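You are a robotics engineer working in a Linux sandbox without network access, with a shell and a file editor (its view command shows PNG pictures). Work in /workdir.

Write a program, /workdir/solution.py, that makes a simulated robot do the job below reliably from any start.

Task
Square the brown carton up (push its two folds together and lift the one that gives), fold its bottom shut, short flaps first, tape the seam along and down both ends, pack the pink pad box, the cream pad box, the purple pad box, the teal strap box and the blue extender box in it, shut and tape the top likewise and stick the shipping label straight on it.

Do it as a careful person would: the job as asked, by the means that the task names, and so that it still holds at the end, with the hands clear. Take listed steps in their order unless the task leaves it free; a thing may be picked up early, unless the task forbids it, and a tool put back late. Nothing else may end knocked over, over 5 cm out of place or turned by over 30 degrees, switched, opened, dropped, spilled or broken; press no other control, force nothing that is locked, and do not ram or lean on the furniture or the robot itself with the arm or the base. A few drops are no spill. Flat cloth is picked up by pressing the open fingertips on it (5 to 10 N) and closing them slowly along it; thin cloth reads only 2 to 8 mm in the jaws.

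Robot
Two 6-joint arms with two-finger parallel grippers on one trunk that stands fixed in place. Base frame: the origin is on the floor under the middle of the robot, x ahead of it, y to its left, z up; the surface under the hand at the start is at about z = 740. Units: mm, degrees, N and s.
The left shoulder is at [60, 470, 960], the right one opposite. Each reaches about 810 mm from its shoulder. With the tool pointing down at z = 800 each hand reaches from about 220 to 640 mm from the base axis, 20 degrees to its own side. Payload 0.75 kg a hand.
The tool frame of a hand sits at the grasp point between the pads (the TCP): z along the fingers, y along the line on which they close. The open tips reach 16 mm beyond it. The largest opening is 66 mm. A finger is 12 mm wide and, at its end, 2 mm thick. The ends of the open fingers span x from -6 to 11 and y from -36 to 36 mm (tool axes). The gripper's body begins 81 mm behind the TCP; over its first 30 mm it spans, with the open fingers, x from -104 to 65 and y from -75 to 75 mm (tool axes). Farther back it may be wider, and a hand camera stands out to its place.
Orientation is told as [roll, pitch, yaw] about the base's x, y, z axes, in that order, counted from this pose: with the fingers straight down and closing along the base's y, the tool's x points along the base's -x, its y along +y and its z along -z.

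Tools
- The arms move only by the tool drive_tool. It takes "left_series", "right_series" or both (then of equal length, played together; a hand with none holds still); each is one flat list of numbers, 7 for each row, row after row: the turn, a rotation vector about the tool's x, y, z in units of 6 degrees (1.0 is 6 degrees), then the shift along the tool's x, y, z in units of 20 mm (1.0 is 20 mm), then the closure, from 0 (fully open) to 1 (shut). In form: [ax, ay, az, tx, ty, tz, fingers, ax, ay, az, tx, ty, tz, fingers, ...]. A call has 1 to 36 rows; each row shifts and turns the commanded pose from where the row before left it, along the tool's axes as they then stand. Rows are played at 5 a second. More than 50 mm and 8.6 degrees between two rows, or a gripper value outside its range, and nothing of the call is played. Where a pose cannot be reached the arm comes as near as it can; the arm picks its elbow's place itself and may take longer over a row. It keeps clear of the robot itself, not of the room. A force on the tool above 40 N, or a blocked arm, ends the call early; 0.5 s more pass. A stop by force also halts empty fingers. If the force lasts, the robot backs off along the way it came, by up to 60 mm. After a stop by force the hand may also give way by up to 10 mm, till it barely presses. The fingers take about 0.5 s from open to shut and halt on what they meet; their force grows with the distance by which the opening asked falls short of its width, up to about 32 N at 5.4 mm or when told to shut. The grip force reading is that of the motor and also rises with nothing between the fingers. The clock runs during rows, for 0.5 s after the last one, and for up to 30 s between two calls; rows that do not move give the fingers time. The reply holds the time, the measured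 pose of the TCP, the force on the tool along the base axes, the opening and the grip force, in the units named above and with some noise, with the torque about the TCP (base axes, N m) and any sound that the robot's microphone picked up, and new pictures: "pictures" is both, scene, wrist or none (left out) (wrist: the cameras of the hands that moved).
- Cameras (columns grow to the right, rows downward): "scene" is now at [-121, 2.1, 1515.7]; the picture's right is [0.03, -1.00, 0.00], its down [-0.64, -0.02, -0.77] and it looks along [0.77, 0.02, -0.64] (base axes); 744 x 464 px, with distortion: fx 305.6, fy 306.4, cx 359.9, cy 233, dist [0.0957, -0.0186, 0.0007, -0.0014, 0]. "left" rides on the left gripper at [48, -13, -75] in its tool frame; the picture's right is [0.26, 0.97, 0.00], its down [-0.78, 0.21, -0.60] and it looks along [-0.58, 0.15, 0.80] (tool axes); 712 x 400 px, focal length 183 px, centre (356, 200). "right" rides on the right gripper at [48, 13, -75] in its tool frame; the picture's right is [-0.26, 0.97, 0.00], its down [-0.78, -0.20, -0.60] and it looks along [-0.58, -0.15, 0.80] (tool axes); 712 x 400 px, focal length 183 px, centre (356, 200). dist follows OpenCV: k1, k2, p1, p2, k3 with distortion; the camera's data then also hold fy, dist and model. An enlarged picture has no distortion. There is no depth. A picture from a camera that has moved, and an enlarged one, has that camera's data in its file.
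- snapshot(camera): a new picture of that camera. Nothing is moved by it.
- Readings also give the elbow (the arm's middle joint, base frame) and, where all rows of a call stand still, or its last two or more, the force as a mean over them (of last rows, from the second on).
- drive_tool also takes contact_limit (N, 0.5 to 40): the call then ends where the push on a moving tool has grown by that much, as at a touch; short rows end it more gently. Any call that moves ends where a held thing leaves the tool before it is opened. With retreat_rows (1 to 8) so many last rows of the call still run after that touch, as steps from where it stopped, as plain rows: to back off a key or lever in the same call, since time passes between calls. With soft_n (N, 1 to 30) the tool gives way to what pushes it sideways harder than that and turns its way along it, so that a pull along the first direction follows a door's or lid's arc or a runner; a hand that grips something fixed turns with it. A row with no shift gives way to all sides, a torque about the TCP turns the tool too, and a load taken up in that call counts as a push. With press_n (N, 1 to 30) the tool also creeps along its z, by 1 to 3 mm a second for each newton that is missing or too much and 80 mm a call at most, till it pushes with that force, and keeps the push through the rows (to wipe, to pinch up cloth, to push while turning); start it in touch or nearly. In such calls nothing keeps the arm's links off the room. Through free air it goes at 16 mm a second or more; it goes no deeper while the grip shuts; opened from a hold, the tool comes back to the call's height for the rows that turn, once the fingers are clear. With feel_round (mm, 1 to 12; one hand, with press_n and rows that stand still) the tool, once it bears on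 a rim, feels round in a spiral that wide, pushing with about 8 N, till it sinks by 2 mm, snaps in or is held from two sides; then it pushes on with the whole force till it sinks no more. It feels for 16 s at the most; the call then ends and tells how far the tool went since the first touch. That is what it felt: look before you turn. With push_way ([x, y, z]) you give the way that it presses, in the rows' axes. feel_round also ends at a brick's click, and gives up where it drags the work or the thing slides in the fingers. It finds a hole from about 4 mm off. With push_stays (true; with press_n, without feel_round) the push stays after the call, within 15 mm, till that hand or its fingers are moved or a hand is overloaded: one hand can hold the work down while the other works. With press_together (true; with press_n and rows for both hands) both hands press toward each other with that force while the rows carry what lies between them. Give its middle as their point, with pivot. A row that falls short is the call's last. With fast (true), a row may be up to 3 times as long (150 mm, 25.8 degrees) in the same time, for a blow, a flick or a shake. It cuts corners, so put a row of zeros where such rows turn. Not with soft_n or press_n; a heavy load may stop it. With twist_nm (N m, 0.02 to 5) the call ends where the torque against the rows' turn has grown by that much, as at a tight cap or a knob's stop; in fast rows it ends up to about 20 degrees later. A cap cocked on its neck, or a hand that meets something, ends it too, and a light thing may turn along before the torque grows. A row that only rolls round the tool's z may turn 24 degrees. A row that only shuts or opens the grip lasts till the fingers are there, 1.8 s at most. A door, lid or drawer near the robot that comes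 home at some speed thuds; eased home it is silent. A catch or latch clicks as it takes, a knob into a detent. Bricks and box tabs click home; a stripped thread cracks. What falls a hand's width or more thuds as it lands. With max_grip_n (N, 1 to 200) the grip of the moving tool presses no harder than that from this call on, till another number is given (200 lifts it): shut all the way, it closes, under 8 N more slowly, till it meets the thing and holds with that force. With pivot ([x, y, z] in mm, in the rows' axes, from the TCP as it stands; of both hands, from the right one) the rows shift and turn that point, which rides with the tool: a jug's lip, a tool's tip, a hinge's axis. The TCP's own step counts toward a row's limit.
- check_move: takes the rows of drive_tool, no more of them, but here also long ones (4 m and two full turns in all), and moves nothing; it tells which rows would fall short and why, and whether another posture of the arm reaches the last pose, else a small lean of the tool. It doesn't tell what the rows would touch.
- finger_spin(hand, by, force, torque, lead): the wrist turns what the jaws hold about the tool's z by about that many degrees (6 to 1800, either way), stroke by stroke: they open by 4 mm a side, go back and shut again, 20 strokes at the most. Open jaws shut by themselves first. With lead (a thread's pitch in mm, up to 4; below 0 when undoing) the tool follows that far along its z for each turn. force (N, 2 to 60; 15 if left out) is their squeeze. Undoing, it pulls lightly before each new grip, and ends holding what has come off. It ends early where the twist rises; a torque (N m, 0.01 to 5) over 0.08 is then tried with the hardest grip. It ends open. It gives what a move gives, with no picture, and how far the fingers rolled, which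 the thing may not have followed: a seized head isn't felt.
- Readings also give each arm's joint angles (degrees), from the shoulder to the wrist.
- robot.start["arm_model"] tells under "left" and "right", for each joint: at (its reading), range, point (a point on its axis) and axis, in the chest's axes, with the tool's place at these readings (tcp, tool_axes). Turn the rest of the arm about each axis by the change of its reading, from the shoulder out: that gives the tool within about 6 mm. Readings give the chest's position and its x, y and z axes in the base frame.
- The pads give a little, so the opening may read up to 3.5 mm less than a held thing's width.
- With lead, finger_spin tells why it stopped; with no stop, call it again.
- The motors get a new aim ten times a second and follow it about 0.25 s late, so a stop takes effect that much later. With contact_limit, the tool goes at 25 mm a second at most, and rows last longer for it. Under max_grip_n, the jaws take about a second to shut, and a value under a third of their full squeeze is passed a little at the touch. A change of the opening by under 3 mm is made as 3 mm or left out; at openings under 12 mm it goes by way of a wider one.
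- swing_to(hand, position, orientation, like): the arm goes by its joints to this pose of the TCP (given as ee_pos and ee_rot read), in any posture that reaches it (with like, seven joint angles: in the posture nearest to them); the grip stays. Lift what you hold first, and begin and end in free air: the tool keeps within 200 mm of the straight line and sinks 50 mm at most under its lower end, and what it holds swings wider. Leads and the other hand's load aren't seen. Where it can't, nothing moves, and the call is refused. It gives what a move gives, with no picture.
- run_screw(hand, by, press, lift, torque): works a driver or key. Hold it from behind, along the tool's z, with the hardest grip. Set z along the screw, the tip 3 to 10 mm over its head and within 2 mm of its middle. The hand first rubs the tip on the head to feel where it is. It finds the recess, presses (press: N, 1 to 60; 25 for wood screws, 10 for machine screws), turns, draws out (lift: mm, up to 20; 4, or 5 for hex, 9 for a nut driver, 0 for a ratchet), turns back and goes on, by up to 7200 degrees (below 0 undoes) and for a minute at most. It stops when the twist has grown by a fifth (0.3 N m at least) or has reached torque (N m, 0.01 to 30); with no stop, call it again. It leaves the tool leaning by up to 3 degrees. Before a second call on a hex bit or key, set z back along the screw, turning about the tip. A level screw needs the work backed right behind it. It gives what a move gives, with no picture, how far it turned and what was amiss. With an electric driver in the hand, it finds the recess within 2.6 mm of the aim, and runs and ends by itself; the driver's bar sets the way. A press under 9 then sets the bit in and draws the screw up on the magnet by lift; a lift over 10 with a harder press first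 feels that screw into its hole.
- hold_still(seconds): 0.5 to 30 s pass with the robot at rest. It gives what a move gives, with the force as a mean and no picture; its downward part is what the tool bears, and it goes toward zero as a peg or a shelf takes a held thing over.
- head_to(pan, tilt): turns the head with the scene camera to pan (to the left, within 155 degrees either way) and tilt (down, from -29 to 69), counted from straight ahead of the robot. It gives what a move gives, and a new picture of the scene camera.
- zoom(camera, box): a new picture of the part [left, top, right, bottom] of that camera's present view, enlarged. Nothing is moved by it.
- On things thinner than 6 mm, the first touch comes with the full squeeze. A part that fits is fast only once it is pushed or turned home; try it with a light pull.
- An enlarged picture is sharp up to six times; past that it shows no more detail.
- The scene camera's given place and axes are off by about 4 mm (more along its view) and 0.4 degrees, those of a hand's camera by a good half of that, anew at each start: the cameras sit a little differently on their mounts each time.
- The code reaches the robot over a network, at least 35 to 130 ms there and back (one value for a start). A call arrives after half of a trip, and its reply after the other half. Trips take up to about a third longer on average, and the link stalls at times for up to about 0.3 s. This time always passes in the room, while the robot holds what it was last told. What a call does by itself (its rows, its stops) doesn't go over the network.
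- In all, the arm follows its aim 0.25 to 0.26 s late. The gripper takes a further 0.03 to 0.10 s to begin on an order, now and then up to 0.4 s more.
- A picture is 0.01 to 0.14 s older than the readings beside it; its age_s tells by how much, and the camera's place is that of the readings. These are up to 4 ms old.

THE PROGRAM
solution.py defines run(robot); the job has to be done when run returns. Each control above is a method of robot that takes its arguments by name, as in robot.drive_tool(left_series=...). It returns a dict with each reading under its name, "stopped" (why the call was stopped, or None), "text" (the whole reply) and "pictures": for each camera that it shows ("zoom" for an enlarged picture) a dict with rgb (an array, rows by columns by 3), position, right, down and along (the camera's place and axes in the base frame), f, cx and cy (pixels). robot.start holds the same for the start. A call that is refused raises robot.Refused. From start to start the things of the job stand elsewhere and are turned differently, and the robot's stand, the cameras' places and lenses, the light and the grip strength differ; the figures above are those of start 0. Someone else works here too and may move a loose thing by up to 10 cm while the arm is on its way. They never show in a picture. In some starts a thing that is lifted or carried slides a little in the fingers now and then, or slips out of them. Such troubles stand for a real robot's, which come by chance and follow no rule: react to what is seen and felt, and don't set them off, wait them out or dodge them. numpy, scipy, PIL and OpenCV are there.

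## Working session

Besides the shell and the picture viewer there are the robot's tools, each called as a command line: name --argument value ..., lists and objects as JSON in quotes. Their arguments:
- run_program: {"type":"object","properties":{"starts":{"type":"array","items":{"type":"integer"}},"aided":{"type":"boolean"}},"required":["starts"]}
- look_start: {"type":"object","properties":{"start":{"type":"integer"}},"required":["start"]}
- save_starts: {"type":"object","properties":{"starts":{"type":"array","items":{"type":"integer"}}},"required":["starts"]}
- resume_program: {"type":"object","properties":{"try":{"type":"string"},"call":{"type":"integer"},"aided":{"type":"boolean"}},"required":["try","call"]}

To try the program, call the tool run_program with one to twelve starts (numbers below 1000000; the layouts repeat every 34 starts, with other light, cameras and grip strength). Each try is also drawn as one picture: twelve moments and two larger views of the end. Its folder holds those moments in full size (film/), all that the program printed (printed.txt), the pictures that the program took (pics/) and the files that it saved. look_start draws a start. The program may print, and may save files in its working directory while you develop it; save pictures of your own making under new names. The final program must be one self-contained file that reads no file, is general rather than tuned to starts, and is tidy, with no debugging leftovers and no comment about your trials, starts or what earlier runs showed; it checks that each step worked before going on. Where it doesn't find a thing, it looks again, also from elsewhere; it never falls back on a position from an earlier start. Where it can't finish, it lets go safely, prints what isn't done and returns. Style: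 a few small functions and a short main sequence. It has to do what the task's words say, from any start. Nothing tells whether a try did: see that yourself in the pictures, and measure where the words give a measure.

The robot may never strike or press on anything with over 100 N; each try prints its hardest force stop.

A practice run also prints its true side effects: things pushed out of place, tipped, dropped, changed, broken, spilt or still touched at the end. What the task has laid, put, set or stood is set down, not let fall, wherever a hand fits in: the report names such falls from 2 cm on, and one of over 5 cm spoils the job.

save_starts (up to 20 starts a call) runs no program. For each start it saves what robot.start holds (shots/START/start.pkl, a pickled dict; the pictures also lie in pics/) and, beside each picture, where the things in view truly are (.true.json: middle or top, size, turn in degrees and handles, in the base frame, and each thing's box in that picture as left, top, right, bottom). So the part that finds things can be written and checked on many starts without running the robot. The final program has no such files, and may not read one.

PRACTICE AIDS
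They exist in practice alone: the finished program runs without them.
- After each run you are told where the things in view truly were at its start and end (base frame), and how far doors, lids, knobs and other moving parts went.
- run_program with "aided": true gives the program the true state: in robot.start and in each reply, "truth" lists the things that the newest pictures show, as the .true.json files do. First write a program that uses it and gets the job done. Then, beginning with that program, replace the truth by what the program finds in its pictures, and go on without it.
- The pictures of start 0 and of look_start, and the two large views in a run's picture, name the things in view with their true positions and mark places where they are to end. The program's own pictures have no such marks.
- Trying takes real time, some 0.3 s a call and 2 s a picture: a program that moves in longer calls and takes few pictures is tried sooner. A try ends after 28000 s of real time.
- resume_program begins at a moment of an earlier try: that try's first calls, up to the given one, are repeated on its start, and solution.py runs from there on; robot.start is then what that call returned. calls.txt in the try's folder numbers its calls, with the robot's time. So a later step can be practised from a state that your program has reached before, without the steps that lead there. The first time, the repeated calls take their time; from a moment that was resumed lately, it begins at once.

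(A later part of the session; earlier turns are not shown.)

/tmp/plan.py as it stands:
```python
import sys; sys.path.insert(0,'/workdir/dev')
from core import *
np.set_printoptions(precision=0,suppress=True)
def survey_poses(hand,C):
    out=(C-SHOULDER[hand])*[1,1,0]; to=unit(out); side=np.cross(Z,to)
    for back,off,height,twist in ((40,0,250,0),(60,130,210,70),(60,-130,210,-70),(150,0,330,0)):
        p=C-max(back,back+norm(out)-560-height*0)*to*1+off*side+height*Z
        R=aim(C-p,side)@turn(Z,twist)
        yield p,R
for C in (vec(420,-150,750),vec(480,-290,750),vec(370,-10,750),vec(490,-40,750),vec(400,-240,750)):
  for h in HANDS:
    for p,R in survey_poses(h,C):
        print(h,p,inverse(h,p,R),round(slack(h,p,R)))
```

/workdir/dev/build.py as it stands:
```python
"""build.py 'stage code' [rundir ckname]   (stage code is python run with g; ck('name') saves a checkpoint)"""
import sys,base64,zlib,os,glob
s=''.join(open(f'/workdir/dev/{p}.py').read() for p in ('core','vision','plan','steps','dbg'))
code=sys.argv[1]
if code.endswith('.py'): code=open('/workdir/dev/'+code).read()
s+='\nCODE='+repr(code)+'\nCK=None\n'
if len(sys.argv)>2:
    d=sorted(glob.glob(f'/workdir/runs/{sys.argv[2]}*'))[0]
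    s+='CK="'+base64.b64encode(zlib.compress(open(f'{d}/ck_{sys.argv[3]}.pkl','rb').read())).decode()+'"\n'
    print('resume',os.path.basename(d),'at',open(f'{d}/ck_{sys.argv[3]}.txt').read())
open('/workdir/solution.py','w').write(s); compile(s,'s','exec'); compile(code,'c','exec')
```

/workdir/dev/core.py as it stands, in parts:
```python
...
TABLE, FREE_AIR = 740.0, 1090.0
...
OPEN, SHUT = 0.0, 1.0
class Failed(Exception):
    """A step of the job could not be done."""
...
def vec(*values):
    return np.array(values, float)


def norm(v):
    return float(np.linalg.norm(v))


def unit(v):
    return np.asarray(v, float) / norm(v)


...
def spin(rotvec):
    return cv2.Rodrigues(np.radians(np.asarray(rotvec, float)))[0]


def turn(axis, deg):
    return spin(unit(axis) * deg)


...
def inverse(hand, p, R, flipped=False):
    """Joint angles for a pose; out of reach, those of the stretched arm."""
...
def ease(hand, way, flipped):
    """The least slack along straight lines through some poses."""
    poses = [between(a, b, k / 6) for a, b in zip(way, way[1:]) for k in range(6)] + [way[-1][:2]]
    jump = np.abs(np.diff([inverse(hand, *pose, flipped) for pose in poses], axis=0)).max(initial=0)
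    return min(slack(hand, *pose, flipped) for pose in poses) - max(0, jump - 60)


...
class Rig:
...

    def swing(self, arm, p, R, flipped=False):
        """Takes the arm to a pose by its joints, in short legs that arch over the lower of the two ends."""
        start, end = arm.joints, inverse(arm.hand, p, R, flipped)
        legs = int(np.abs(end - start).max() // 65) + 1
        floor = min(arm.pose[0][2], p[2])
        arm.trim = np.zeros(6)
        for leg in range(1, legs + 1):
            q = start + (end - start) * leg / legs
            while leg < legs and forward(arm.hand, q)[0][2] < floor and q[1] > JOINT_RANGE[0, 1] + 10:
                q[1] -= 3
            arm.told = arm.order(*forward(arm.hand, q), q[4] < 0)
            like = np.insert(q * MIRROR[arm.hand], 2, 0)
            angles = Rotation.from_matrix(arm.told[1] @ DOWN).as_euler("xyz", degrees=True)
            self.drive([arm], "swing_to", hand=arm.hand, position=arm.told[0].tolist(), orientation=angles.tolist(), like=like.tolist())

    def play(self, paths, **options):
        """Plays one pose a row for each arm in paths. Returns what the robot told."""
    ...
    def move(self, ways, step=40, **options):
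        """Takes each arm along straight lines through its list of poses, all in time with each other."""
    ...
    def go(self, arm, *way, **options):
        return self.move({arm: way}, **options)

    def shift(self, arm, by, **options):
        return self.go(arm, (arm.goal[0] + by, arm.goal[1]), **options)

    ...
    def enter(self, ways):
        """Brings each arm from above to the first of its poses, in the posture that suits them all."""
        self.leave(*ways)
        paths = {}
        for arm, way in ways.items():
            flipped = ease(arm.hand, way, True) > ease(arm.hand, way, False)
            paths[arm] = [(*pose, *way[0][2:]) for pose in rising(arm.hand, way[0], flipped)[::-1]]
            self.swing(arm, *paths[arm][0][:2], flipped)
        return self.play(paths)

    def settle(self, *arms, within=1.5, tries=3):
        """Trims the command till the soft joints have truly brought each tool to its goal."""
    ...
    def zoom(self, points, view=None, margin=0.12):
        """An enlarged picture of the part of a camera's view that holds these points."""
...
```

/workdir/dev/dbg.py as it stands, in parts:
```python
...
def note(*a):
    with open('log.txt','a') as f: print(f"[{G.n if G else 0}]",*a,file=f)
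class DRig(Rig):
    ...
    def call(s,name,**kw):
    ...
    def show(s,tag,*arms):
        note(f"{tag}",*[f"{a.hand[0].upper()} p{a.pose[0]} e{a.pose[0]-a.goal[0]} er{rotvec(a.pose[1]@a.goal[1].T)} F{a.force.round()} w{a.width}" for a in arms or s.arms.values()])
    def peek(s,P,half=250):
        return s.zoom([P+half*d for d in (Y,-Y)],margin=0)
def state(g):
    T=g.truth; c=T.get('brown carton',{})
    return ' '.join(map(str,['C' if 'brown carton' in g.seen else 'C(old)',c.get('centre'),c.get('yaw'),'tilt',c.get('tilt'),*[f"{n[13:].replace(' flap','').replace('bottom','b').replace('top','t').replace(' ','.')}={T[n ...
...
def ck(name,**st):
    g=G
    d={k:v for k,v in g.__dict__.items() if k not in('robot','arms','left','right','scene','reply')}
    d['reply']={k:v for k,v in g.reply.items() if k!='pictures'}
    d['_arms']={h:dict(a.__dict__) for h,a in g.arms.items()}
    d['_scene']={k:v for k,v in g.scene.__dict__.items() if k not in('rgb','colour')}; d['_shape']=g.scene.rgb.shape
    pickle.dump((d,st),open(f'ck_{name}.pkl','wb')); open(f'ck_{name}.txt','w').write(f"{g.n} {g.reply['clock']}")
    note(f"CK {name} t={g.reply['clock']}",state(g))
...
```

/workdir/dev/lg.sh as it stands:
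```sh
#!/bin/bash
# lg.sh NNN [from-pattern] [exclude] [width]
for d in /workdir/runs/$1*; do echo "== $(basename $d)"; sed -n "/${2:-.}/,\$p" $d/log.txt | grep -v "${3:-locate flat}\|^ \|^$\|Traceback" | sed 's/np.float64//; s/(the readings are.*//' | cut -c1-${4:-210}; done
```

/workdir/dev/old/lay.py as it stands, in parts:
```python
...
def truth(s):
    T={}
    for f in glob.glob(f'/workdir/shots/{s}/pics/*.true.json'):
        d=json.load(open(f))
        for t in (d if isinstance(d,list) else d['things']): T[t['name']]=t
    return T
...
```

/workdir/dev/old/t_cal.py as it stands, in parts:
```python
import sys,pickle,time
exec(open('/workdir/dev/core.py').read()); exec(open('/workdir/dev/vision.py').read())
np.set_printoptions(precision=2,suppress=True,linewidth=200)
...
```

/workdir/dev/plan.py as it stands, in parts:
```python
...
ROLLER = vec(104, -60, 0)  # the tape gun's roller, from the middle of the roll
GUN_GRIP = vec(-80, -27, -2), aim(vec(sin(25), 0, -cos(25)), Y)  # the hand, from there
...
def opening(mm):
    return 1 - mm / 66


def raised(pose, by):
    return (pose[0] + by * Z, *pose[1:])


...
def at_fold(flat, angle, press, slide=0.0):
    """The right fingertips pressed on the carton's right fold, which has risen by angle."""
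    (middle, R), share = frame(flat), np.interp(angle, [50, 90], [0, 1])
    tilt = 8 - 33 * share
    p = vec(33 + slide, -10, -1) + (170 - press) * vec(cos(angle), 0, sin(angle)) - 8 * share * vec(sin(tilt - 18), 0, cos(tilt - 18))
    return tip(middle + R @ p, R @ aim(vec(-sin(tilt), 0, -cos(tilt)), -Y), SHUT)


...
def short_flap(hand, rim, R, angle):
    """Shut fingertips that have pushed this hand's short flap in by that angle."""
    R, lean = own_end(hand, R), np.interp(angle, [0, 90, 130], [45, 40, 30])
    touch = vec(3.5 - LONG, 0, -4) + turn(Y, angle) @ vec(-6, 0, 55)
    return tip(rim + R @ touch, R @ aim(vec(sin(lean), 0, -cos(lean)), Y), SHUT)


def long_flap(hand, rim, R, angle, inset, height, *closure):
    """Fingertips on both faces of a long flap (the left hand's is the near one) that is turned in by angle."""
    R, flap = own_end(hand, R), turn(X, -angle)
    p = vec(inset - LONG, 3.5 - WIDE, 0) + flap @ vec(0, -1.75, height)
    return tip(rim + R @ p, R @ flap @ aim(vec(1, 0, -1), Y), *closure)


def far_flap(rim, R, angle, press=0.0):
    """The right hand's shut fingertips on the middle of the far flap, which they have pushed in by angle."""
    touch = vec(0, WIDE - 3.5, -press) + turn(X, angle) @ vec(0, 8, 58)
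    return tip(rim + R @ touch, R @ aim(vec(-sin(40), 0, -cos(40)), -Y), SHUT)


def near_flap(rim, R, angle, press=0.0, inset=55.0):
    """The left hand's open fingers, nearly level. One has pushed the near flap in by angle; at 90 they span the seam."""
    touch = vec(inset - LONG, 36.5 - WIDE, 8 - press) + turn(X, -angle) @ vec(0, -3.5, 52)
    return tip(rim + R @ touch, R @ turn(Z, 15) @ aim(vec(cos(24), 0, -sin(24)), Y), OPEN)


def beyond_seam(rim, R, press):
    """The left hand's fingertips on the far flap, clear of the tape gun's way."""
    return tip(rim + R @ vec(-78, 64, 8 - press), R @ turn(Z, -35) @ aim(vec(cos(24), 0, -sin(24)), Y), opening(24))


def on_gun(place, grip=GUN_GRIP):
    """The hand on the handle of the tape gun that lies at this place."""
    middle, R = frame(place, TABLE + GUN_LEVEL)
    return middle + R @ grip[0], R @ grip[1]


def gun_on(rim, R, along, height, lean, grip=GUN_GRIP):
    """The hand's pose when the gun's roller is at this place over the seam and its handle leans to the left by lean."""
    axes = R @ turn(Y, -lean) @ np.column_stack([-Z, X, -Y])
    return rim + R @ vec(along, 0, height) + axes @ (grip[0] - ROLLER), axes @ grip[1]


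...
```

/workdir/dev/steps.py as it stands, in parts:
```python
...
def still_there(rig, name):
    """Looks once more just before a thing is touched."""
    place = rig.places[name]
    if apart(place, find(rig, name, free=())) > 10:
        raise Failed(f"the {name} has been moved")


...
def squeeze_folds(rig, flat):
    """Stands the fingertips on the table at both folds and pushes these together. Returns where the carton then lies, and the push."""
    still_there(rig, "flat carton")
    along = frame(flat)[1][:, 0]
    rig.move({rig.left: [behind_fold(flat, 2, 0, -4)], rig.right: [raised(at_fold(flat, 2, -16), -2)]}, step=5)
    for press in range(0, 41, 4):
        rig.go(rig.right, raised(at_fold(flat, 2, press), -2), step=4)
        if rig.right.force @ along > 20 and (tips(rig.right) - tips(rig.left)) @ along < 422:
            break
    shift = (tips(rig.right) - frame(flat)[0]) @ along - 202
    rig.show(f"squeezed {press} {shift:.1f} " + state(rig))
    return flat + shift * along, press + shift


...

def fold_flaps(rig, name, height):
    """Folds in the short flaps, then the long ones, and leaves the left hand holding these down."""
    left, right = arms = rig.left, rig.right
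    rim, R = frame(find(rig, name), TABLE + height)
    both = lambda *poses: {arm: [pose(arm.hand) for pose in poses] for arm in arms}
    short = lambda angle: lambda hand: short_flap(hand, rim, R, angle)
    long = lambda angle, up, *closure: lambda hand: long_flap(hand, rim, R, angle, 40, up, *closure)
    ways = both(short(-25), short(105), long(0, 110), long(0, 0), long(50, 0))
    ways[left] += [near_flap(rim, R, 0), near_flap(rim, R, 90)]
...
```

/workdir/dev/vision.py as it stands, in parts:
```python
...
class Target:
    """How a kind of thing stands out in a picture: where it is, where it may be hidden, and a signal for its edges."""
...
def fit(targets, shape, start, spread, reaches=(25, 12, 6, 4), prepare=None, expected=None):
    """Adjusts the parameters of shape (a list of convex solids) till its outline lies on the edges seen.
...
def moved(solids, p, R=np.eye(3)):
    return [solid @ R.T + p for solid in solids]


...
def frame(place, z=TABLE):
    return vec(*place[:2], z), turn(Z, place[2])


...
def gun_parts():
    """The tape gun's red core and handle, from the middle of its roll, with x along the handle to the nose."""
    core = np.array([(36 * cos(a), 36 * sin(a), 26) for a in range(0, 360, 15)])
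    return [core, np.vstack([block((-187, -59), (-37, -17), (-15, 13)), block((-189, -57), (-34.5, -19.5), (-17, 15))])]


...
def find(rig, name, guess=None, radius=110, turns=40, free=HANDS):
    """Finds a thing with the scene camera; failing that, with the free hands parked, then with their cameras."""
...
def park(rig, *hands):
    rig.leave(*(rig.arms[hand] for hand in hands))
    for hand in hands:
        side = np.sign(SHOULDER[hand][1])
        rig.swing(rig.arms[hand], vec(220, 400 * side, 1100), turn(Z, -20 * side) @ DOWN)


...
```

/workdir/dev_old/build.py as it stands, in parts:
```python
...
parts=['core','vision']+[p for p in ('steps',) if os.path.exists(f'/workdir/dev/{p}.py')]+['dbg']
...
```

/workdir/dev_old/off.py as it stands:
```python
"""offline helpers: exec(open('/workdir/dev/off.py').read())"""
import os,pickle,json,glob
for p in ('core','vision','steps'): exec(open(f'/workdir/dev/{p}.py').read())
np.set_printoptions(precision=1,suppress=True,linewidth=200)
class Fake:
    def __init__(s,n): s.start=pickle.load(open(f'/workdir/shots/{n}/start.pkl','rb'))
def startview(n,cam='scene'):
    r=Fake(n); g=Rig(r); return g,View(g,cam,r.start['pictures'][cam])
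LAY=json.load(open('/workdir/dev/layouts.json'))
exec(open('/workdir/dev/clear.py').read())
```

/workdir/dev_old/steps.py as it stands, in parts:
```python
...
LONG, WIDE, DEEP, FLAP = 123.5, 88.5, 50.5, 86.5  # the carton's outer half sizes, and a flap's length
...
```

```bash
cd /workdir; cat > /tmp/a.py <<'EOF'
exec(open('/workdir/dev/off.py').read())
for place in ((343,-122,-63.3),(380,-160,-75)):
  rim,R=frame(vec(*place),TABLE+187.5)
  way=[short_flap('left',rim,R,-25),short_flap('left',rim,R,105),long_flap('left',rim,R,0,40,110),long_flap('left',rim,R,0,40,0),long_flap('left',rim,R,50,40,0),long_flap("left", rim, R, 30, -25, 30), near_flap(rim, R, 0, 0, -25), near_flap(rim, R, 0),near_flap(rim,R,90),raised(near_flap(rim,R,90,0,-20),40),beyond_seam(rim,R,0)]
  for w in way: print(inverse('left',*w[:2],False),inverse('left',*w[:2],True)[3:])
  print([ease('left',way,f) for f in (0,1)])
EOF
python3 /tmp/a.py; tail -3 runs/053_start16/kp.txt | cut -c1-150
```

```text
[-65.4   4.8 111.    4.6  19.3  -5.8] [-175.4  -19.3  174.2]
[-64.9  26.   86.3   1.8  31.5  -2.9] [-178.2  -31.5  177.1]
[-76.7  14.8  83.7  15.3  38.3 -21.7] [-164.7  -38.3  158.3]
[-76.7  21.3  96.   27.6  20.7 -35.6] [-152.4  -20.7  144.4]
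[-60.9  24.8 102.1 -94.7  35.   57.2] [  85.3  -35.  -122.8]
[-64.6   8.2 114.4 -68.9  21.2  44.3] [ 111.1  -21.2 -135.7]
[ -84.     6.9  118.9  101.    32.9 -119.3] [-79.  -32.9  60.7]
[ -80.1   18.9  100.8   93.8   28.8 -108.5] [-86.2 -28.8  71.5]
[ -72.5   22.1  106.8  118.9   25.3 -131.8] [-61.1 -25.3  48.2]
[ -74.6    6.2  121.9  114.5   26.4 -128.4] [-65.5 -26.4  51.6]
[-41.8  29.4  94.8 -86.   49.8 115.4] [ 94.  -49.8 -64.6]
[np.float64(-261.27298337728064), np.float64(-278.00117218177274)]
[-54.5  15.3  96.1 -30.8  28.9  42.4] [ 149.2  -28.9 -137.6]
[-58.7  37.   67.3 -14.5  41.5  24.3] [ 165.5  -41.5 -155.7]
[-67.6  20.3  75.5  -8.2  39.7  11.6] [ 171.8  -39.7 -168.4]
[-67.6  26.   88.2 -14.4  21.6  18.6] [ 165.6  -21.6 -161.4]
[-53.8  35.7  82.5 -76.5  51.5  46.4] [ 103.5  -51.5 -133.6]
[-53.9  18.5  99.  -63.1  41.   50.8] [ 116.9  -41.  -129.2]
[ -68.6    9.3  115.4  142.8   13.1 -147.1] [-37.2 -13.1  32.9]
[ -69.8   22.1   95.6  111.1    9.6 -115.4] [-68.9  -9.6  64.6]
[ -62.6   28.2   96.1  166.9   10.6 -168.2] [-13.1 -10.6  11.8]
[ -60.1   12.7  112.5  179.5   11.1 -179.5] [ -0.5 -11.1   0.5]
[-39.4  49.7  56.7 -70.5  66.   98.1] [109.5 -66.  -81.9]
[np.float64(-269.11134389557515), np.float64(-32.153731010064675)]
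left drive_tool -67.597 19.99 99.404 -61.637 16.866 36.728 -67.251 21.077 99.959 -63.096 17.258 38.797 0.5 3.0 -0.1 -0.23 0.11 -0.43
left drive_tool -67.597 19.99 99.404 -61.637 16.866 36.728 -67.757 21.062 99.892 -62.925 17.239 37.881 -2.1 2.0 -0.3 -0.05 0.09 0.02
left drive_tool -80.749 19.582 99.844 93.068 26.614 -106.529 -72.023 6.375 117.77 -52.784 1.358 31.419 5.1 -11.5 -3.8 0.17 0.16 -0.24
```

```bash
cd /workdir
python3 - <<'EOF'
s=open('dev/core.py').read()
s=s.replace('''    def swing(self, arm, p, R, flipped=False):
        """Takes the arm to a pose by its joints, in short legs that arch over the lower of the two ends."""
        start, end = arm.joints, inverse(arm.hand, p, R, flipped)
''','''    def swing(self, arm, p, R, flips=(False,)):
        """Takes the arm by its joints to a pose, in the nearest of these postures, arching over the lower of the two ends."""
        start = arm.joints
        end = min((inverse(arm.hand, p, R, flipped) for flipped in flips), key=lambda q: norm(q - start))
''')
s=s.replace("self.swing(arm, *paths[arm][0][:2], flipped)","self.swing(arm, *paths[arm][0][:2], [flipped])")
open('dev/core.py','w').write(s)
s=open('dev/plan.py').read()
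s=s.replace("R @ turn(Z, 15) @ aim","R @ turn(Z, 22) @ aim")
open('dev/plan.py','w').write(s)
s=open('dev/steps.py').read()
s=s.replace("raised(at_fold(flat, 2, -16), -2)","raised(at_fold(flat, 2, -16), 0.5)").replace("raised(at_fold(flat, 2, press), -2)","raised(at_fold(flat, 2, press), 0.5)")
s=s[:s.index('def fold_flaps(')]+'''def pinch_long_flaps(rig, rim, R):
    """Folds in the short flaps, then takes the long ones low down, which keeps the short ones under, and starts them."""
    both = lambda *poses: {arm: [pose(arm.hand) for pose in poses] for arm in rig.arms.values()}
    short = lambda angle: lambda hand: short_flap(hand, rim, R, angle)
    long = lambda angle, up, *closure: lambda hand: long_flap(hand, rim, R, angle, 40, up, *closure)
    rig.play(both(*map(short, range(-20, 106, 8))))
    rig.call("hold_still", seconds=5)
    note("  short " + state(rig))
    rig.move(both(short(30), lambda hand: raised(short(30)(hand), 70), long(0, 110, OPEN), long(0, 50)), step=20)
    rig.move(both(long(0, 50, opening(16)), long(0, 0)), step=8)
    rig.settle(rig.left, rig.right, within=2.5)
    rig.play(both(*[long(0, 0, SHUT)] * 3, *(long(angle, 0) for angle in range(0, 51, 5))))
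    rig.call("hold_still", seconds=2)
    note("  rolled " + state(rig))


def leave_long_flap(rig, arm, rim, R):
    rig.go(arm, long_flap(arm.hand, rim, R, 30, 40, 0))
    rig.grip(arm, opening(24))
    rig.go(arm, long_flap(arm.hand, rim, R, 28, -35, 35), step=15)


def fold_flaps(rig, opened, shut, height):
    """Folds the short flaps in, then the long ones, and leaves the left hand holding these down."""
    left, right = rig.left, rig.right
    rim, R = frame(find(rig, opened), TABLE + height)
    ways = {arm: [*(short_flap(arm.hand, rim, R, a) for a in (-25, 105)),
                  *(long_flap(arm.hand, rim, R, a, 40, up) for a, up in ((0, 110), (0, 0), (50, 0)))] for arm in (left, right)}
    ways[right] += [far_flap(rim, R, 0), far_flap(rim, R, 90)]
    rig.enter(ways)
    still_there(rig, opened)
    pinch_long_flaps(rig, rim, R)
    leave_long_flap(rig, right, rim, R)
    rig.go(right, raised(right.goal, 90), raised(far_flap(rim, R, 5), 60), far_flap(rim, R, 5), step=20)
    note("  behind " + state(rig))
    rig.go(right, *(far_flap(rim, R, angle) for angle in range(12, 91, 6)), far_flap(rim, R, 90, 18), step=7)
    note("  far " + state(rig))
    leave_long_flap(rig, left, rim, R)
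    rim, R = frame(find(rig, shut, rig.places[opened], 50, 16, free=()), TABLE + height)
    rig.swing(left, *near_flap(rim, R, 10, 0, -35)[:2], (False, True))
    rig.grip(left, OPEN)
    rig.go(left, near_flap(rim, R, 10), step=15)
    note("  round " + state(rig))
    rig.go(left, *(near_flap(rim, R, angle) for angle in range(18, 91, 6)), near_flap(rim, R, 90, 38), step=7)
    rig.shift(right, 60 * Z)
    park(rig, "right")
    rig.show("held " + state(rig))
    find(rig, shut, None, 40, 8, free=())


def held_gun(arm, grip):
    """The pose of the gun in this hand."""
    p, R = arm.pose
    return p - R @ grip[1].T @ grip[0], R @ grip[1].T


def measure_grip(rig, grip):
    """How the gun truly sits in the right hand, from its red parts."""
    def slipped(v):
        return grip[0] + v[:3], spin(v[3:]) @ grip[1]

    shape = lambda v: moved(gun_parts(), *held_gun(rig.right, slipped(v)))
    target = Target(rig.zoom(np.vstack(shape(np.zeros(6))), margin=0.4), "red")
    values, (match,) = fit([target], shape, np.zeros(6), [5, 1.5, 3, 2, 8, 2], (45, 30, 15, 8, 4))
    note(f"  grip {values} {match:.2f}")
    if match < 0.5 or not 12 < rig.right.width < 30:
        raise Failed("the tape gun is not in the hand")
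    return slipped(values)


def take_gun(rig, later):
    """Picks up the tape gun by its handle, in a posture that suits these later poses."""
    right, place = rig.right, find(rig, "tape gun", free=("right",))
    pose = on_gun(place)
    rig.enter({right: [(*raised(pose, 70), opening(50)), pose, raised(pose, 300), *later]})
    still_there(rig, "tape gun")
    rig.go(right, raised(pose, 40), step=15)
    rig.settle(right)
    rig.go(right, pose, step=8)
    rig.settle(right)
    rig.grip(right, SHUT)
    rig.go(right, raised(pose, 40), step=5)
    rig.go(right, raised(pose, 260), step=15)
    note("  lifted", gunlog(rig))
    return measure_grip(rig, GUN_GRIP)


def run_tape(rig, rim, R, grip):
    """Rolls the tape up the right end, along the seam and down the left end, and cuts it there."""
    left, right = rig.left, rig.right
    log = lambda tag: note(f"  {tag}", gunlog(rig, rim, R, grip))
    gun = lambda *path, **options: rig.go(right, *(gun_on(rim, R, *at, grip) for at in path), **options)
    gun((LONG + 40, -42, 20), step=15)
    rig.settle(right)
    log("beside")
    gun((LONG - 8, -42, 20), step=5)
    log("wall")
    gun((LONG - 8, -8, 20), step=3)
    log("wall top")
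    gun((LONG + 8, 2, 20), (LONG + 8, 24, 15), (LONG - 25, 24, 10), (LONG - 25, -1, 10), step=6)
    log("on top")
    gun((30, -1, 5), step=5)
    log("middle")
    rig.shift(left, 85 * Z)
    rig.swing(left, *raised(beyond_seam(rim, R, 0), 50)[:2], (False, True))
    rig.go(left, beyond_seam(rim, R, -10), step=15)
    rig.go(left, beyond_seam(rim, R, 35), step=7)
    rig.show("beyond " + state(rig))
    rig.peek(rim, 300)
    gun((-LONG + 15, -1, 40), step=5)
    log("end")
    rig.peek(rim, 300)
    ck("end", rim=rim, R=R, grip=grip)
    gun((-LONG - 10, 10, 45), (-LONG - 20, 5, 45), (-LONG - 16, -6, 45), step=5)
    log("corner")
    for h in (-8, -16, -24, -32, -40, -48):
        gun((-LONG + 6, h, 45), step=4)
        log(f"left wall {h}")
    rig.peek(rim, 300)
    ck("wall", rim=rim, R=R, grip=grip)
    for lean in (40, 35, 30, 25, 20):
        gun((-LONG + 6, -48, lean), step=4)
        log(f"lean {lean}")
    gun((-LONG - 40, -40, 30), (-LONG - 40, 60, 30), step=10)
    log("off")
    rig.peek(rim, 300)


def tape_seam(rig, name, height):
    rim, R = frame(rig.places[name], TABLE + height)
    ready = lambda grip: gun_on(rim, R, LONG + 70, 50, 10, grip)
    grip = take_gun(rig, [ready(GUN_GRIP), gun_on(rim, R, LONG, -42, 20), gun_on(rim, R, -LONG - 15, -45, 45)])
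    rig.go(rig.right, ready(grip), step=20)
    grip = measure_grip(rig, grip)
    ck("gun", rim=rim, R=R, grip=grip)
    run_tape(rig, rim, R, grip)
'''
open('dev/steps.py','w').write(s)
s=open('dev/dbg.py').read()
s+='''
def gunlog(g,rim=None,R=None,grip=None):
    A=g.right; T=g.truth['red tape gun']; O,ax=held_gun(A,grip or GUN_GRIP)
    c,h=np.array(T['centre']),np.array(T['handles'][0]); d=unit(c-h); n=unit(np.cross(d,ax[:,1])); a=turn(n,-10.6)@d; b=np.cross(n,a)
    s=f"pivot {np.degrees(np.arcsin(a@ax[:,2])):.1f} O-err {ax.T@(c+37*a+8.5*b-O)} w {A.width} {'' if 'red tape gun' in g.seen else 'OLD'}"
    if rim is None: return s
    C=g.truth['brown carton']
    return s+f" true {R.T@(c+141*a-51.5*b-rim)} mine {R.T@(O+ax@ROLLER-rim)} F {(R.T@A.force).round()} C {C['centre']} {C['yaw']}"
'''
open('dev/dbg.py','w').write(s)
EOF
python3 dev/build.py "fold_flaps(g,'carton with its bottom open','carton with its bottom shut',2*DEEP+FLAP); ck('held'); tape_seam(g,'carton with its bottom shut',2*DEEP+FLAP)" 053_start5 up
```

```text
resume 053_start5 at 112 163.8
```

resume_program --try "053_start5" --call 112 --aided true

```text
start 5: the program ran to its end; ended at 218 s after 27 calls; force stops 0; side effects: order carton back bottom is still touched; picture: runs/054_start5/film.png
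truly, at the start (base frame, mm): brown carton middle [427.0, -69.0, 742.0], turned -77.0 degrees; pink pad box middle [396.0, 121.0, 767.0], turned -177.0 degrees; brown carton inside top [383.0, -79.0, 828.0], turned -77.0 degrees; cream pad box middle [541.0, 123.0, 767.0], turned 178.0 degrees; purple pad box middle [350.0, 206.0, 767.0], turned -179.0 degrees; teal strap box middle [473.0, 208.0, 764.0], turned -176.0 degrees; blue extender box middle [584.0, 210.0, 764.0], turned 177.0 degrees; shipping label middle [717.0, -289.0, 815.0], turned -70.0 degrees; goods board middle [465.0, 165.0, 744.0], turned 91.0 degrees; brown carton back bottom flap middle [372.0, -256.0, 752.0], turned to 0.0 degrees (shut 90.0, open 0.0); brown carton back wall middle [464.0, -235.0, 752.0], turned to 178.0 degrees (shut 90.0, open 0.0); brown carton front bottom flap middle [335.0, -90.0, 742.0], turned to 0.0 degrees (shut 90.0, open 0.0); brown carton left bottom flap middle [331.0, -55.0, 749.0], turned to 0.0 degrees (shut 90.0, open 0.0); brown carton left wall middle [419.0, -35.0, 749.0], turned to 2.0 degrees (shut 90.0, open 0.0); brown carton back top flap middle [555.0, -215.0, 752.0], turned to 0.0 degrees (shut 90.0, open 0.0); brown carton front top flap middle [518.0, -49.0, 742.0], turned to 0.0 degrees (shut 90.0, open 0.0)
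truly, at the end (base frame, mm): brown carton middle [252.0, -126.0, 876.0], turned -80.0 degrees; pink pad box middle [398.0, 123.0, 767.0], turned -178.0 degrees; brown carton inside top [337.0, -111.0, 921.0], turned -80.0 degrees; cream pad box middle [541.0, 124.0, 767.0], turned 178.0 degrees; purple pad box middle [350.0, 207.0, 767.0], turned -179.0 degrees; teal strap box middle [473.0, 209.0, 764.0], turned -176.0 degrees; blue extender box middle [585.0, 210.0, 764.0], turned 177.0 degrees; shipping label middle [717.0, -289.0, 815.0], turned -70.0 degrees; brown carton back bottom flap middle [381.0, -110.0, 927.0], turned to 90.3 degrees (shut 90.0, open 0.0); brown carton back wall middle [424.0, -102.0, 876.0], turned to 92.3 degrees (shut 90.0, open 0.0); brown carton left bottom flap middle [322.0, -37.0, 923.0], turned to 90.0 degrees (shut 90.0, open 0.0); brown carton right bottom flap middle [353.0, -191.0, 923.0], turned to 90.0 degrees (shut 90.0, open 0.0); brown carton left wall middle [316.0, 6.0, 876.0], turned to 87.7 degrees (shut 90.0, open 0.0); brown carton front bottom flap middle [267.0, -123.0, 967.0], turned to 21.2 degrees (shut 90.0, open 0.0); brown carton right wall middle [359.0, -234.0, 876.0], turned to 87.7 degrees (shut 90.0, open 0.0); brown carton back top flap middle [418.0, -103.0, 782.0], turned to 6.6 degrees (shut 90.0, open 0.0)
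truly, parts that move: brown carton back bottom flap turns from 90 (shut) to 0 (open) degrees: 0 at the start, -1.5 to 90.3 on the way, 90.3 at the end; brown carton back wall turns from 90 (shut) to 0 (open) degrees: 178 at the start, 45 to 178 on the way, 92.3 at the end; brown carton front bottom flap turns from 90 (shut) to 0 (open) degrees: 0 at the start, -1.5 to 50 on the way, 21.2 at the end; brown carton left bottom flap turns from 90 (shut) to 0 (open) degrees: 0 at the start, 0 to 98.1 on the way, 90 at the end; brown carton left wall turns from 90 (shut) to 0 (open) degrees: 2 at the start, 2 to 135 on the way, 87.7 at the end; brown carton back top flap turns from 90 (shut) to 0 (open) degrees: 0 at the start, 0 to 6.6 on the way, 6.6 at the end; brown carton front top flap turns from 90 (shut) to 0 (open) degrees: 0 at the start, 0 to 2.2 on the way, 2.2 at the end; brown carton left top flap turns from 90 (shut) to 0 (open) degrees: 0 at the start, 0 to 0 on the way, -0 at the end
EXC Failed('the carton with its bottom shut was not found')
```

```bash
cd /workdir; dev/lg.sh 054 . "locate flat\|best" 250
```

```text
== 054_start5
[113]   locate carton with its bottom open scene [ 363.1 -120.   -61.7] score 0.86 match 0.67
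[119]   locate carton with its bottom open scene [ 363.1 -120.1  -61.7] score 0.83 match 0.70
[121]   short C [280.0, -154.0, 876.0] -62.0 tilt 90 back.wall=92 left.b=91 left.wall=88 right.b=101 right.wall=88
[128]   rolled C [285.0, -151.0, 876.0] -62.0 tilt 90 back.b=49 back.wall=92 front.b=48 left.b=92 left.wall=88 right.b=92 right.wall=88
[132]   behind C [273.0, -157.0, 876.0] -69.0 tilt 90 back.b=24 back.wall=92 front.b=50 left.b=91 left.wall=88 right.b=88
[133]   far C [266.0, -158.0, 876.0] -70.0 tilt 90 back.b=90 back.wall=92 front.b=50 left.b=90 left.wall=88 right.b=90 right.wall=88
[137]   locate carton with its bottom shut scene [ 336.1 -116.9  -82.4] score 0.79 match 0.48
[138]   locate carton with its bottom shut scene [ 336.2 -117.1  -82.2] score 0.79 match 0.46
<run_path>.Failed: the carton with its bottom shut was not found
[138] at exc L p[229.1   2.3 955.9] e[  3.6   3.5 -13.3] er[1.7 0.8 0.7] F[  6. -13.  -6.] w23.7 R p[ 388.8 -106.5  948.6] e[-3.   9.7 18.8] er[ 2.7 -1.   0.1] F[ 3.  5. 24.] w0.0
[138] C [252.0, -126.0, 876.0] -80.0 tilt 90 back.b=90 back.t=7 back.wall=92 front.b=21 left.b=90 left.wall=88 right.b=90 right.wall=88
```

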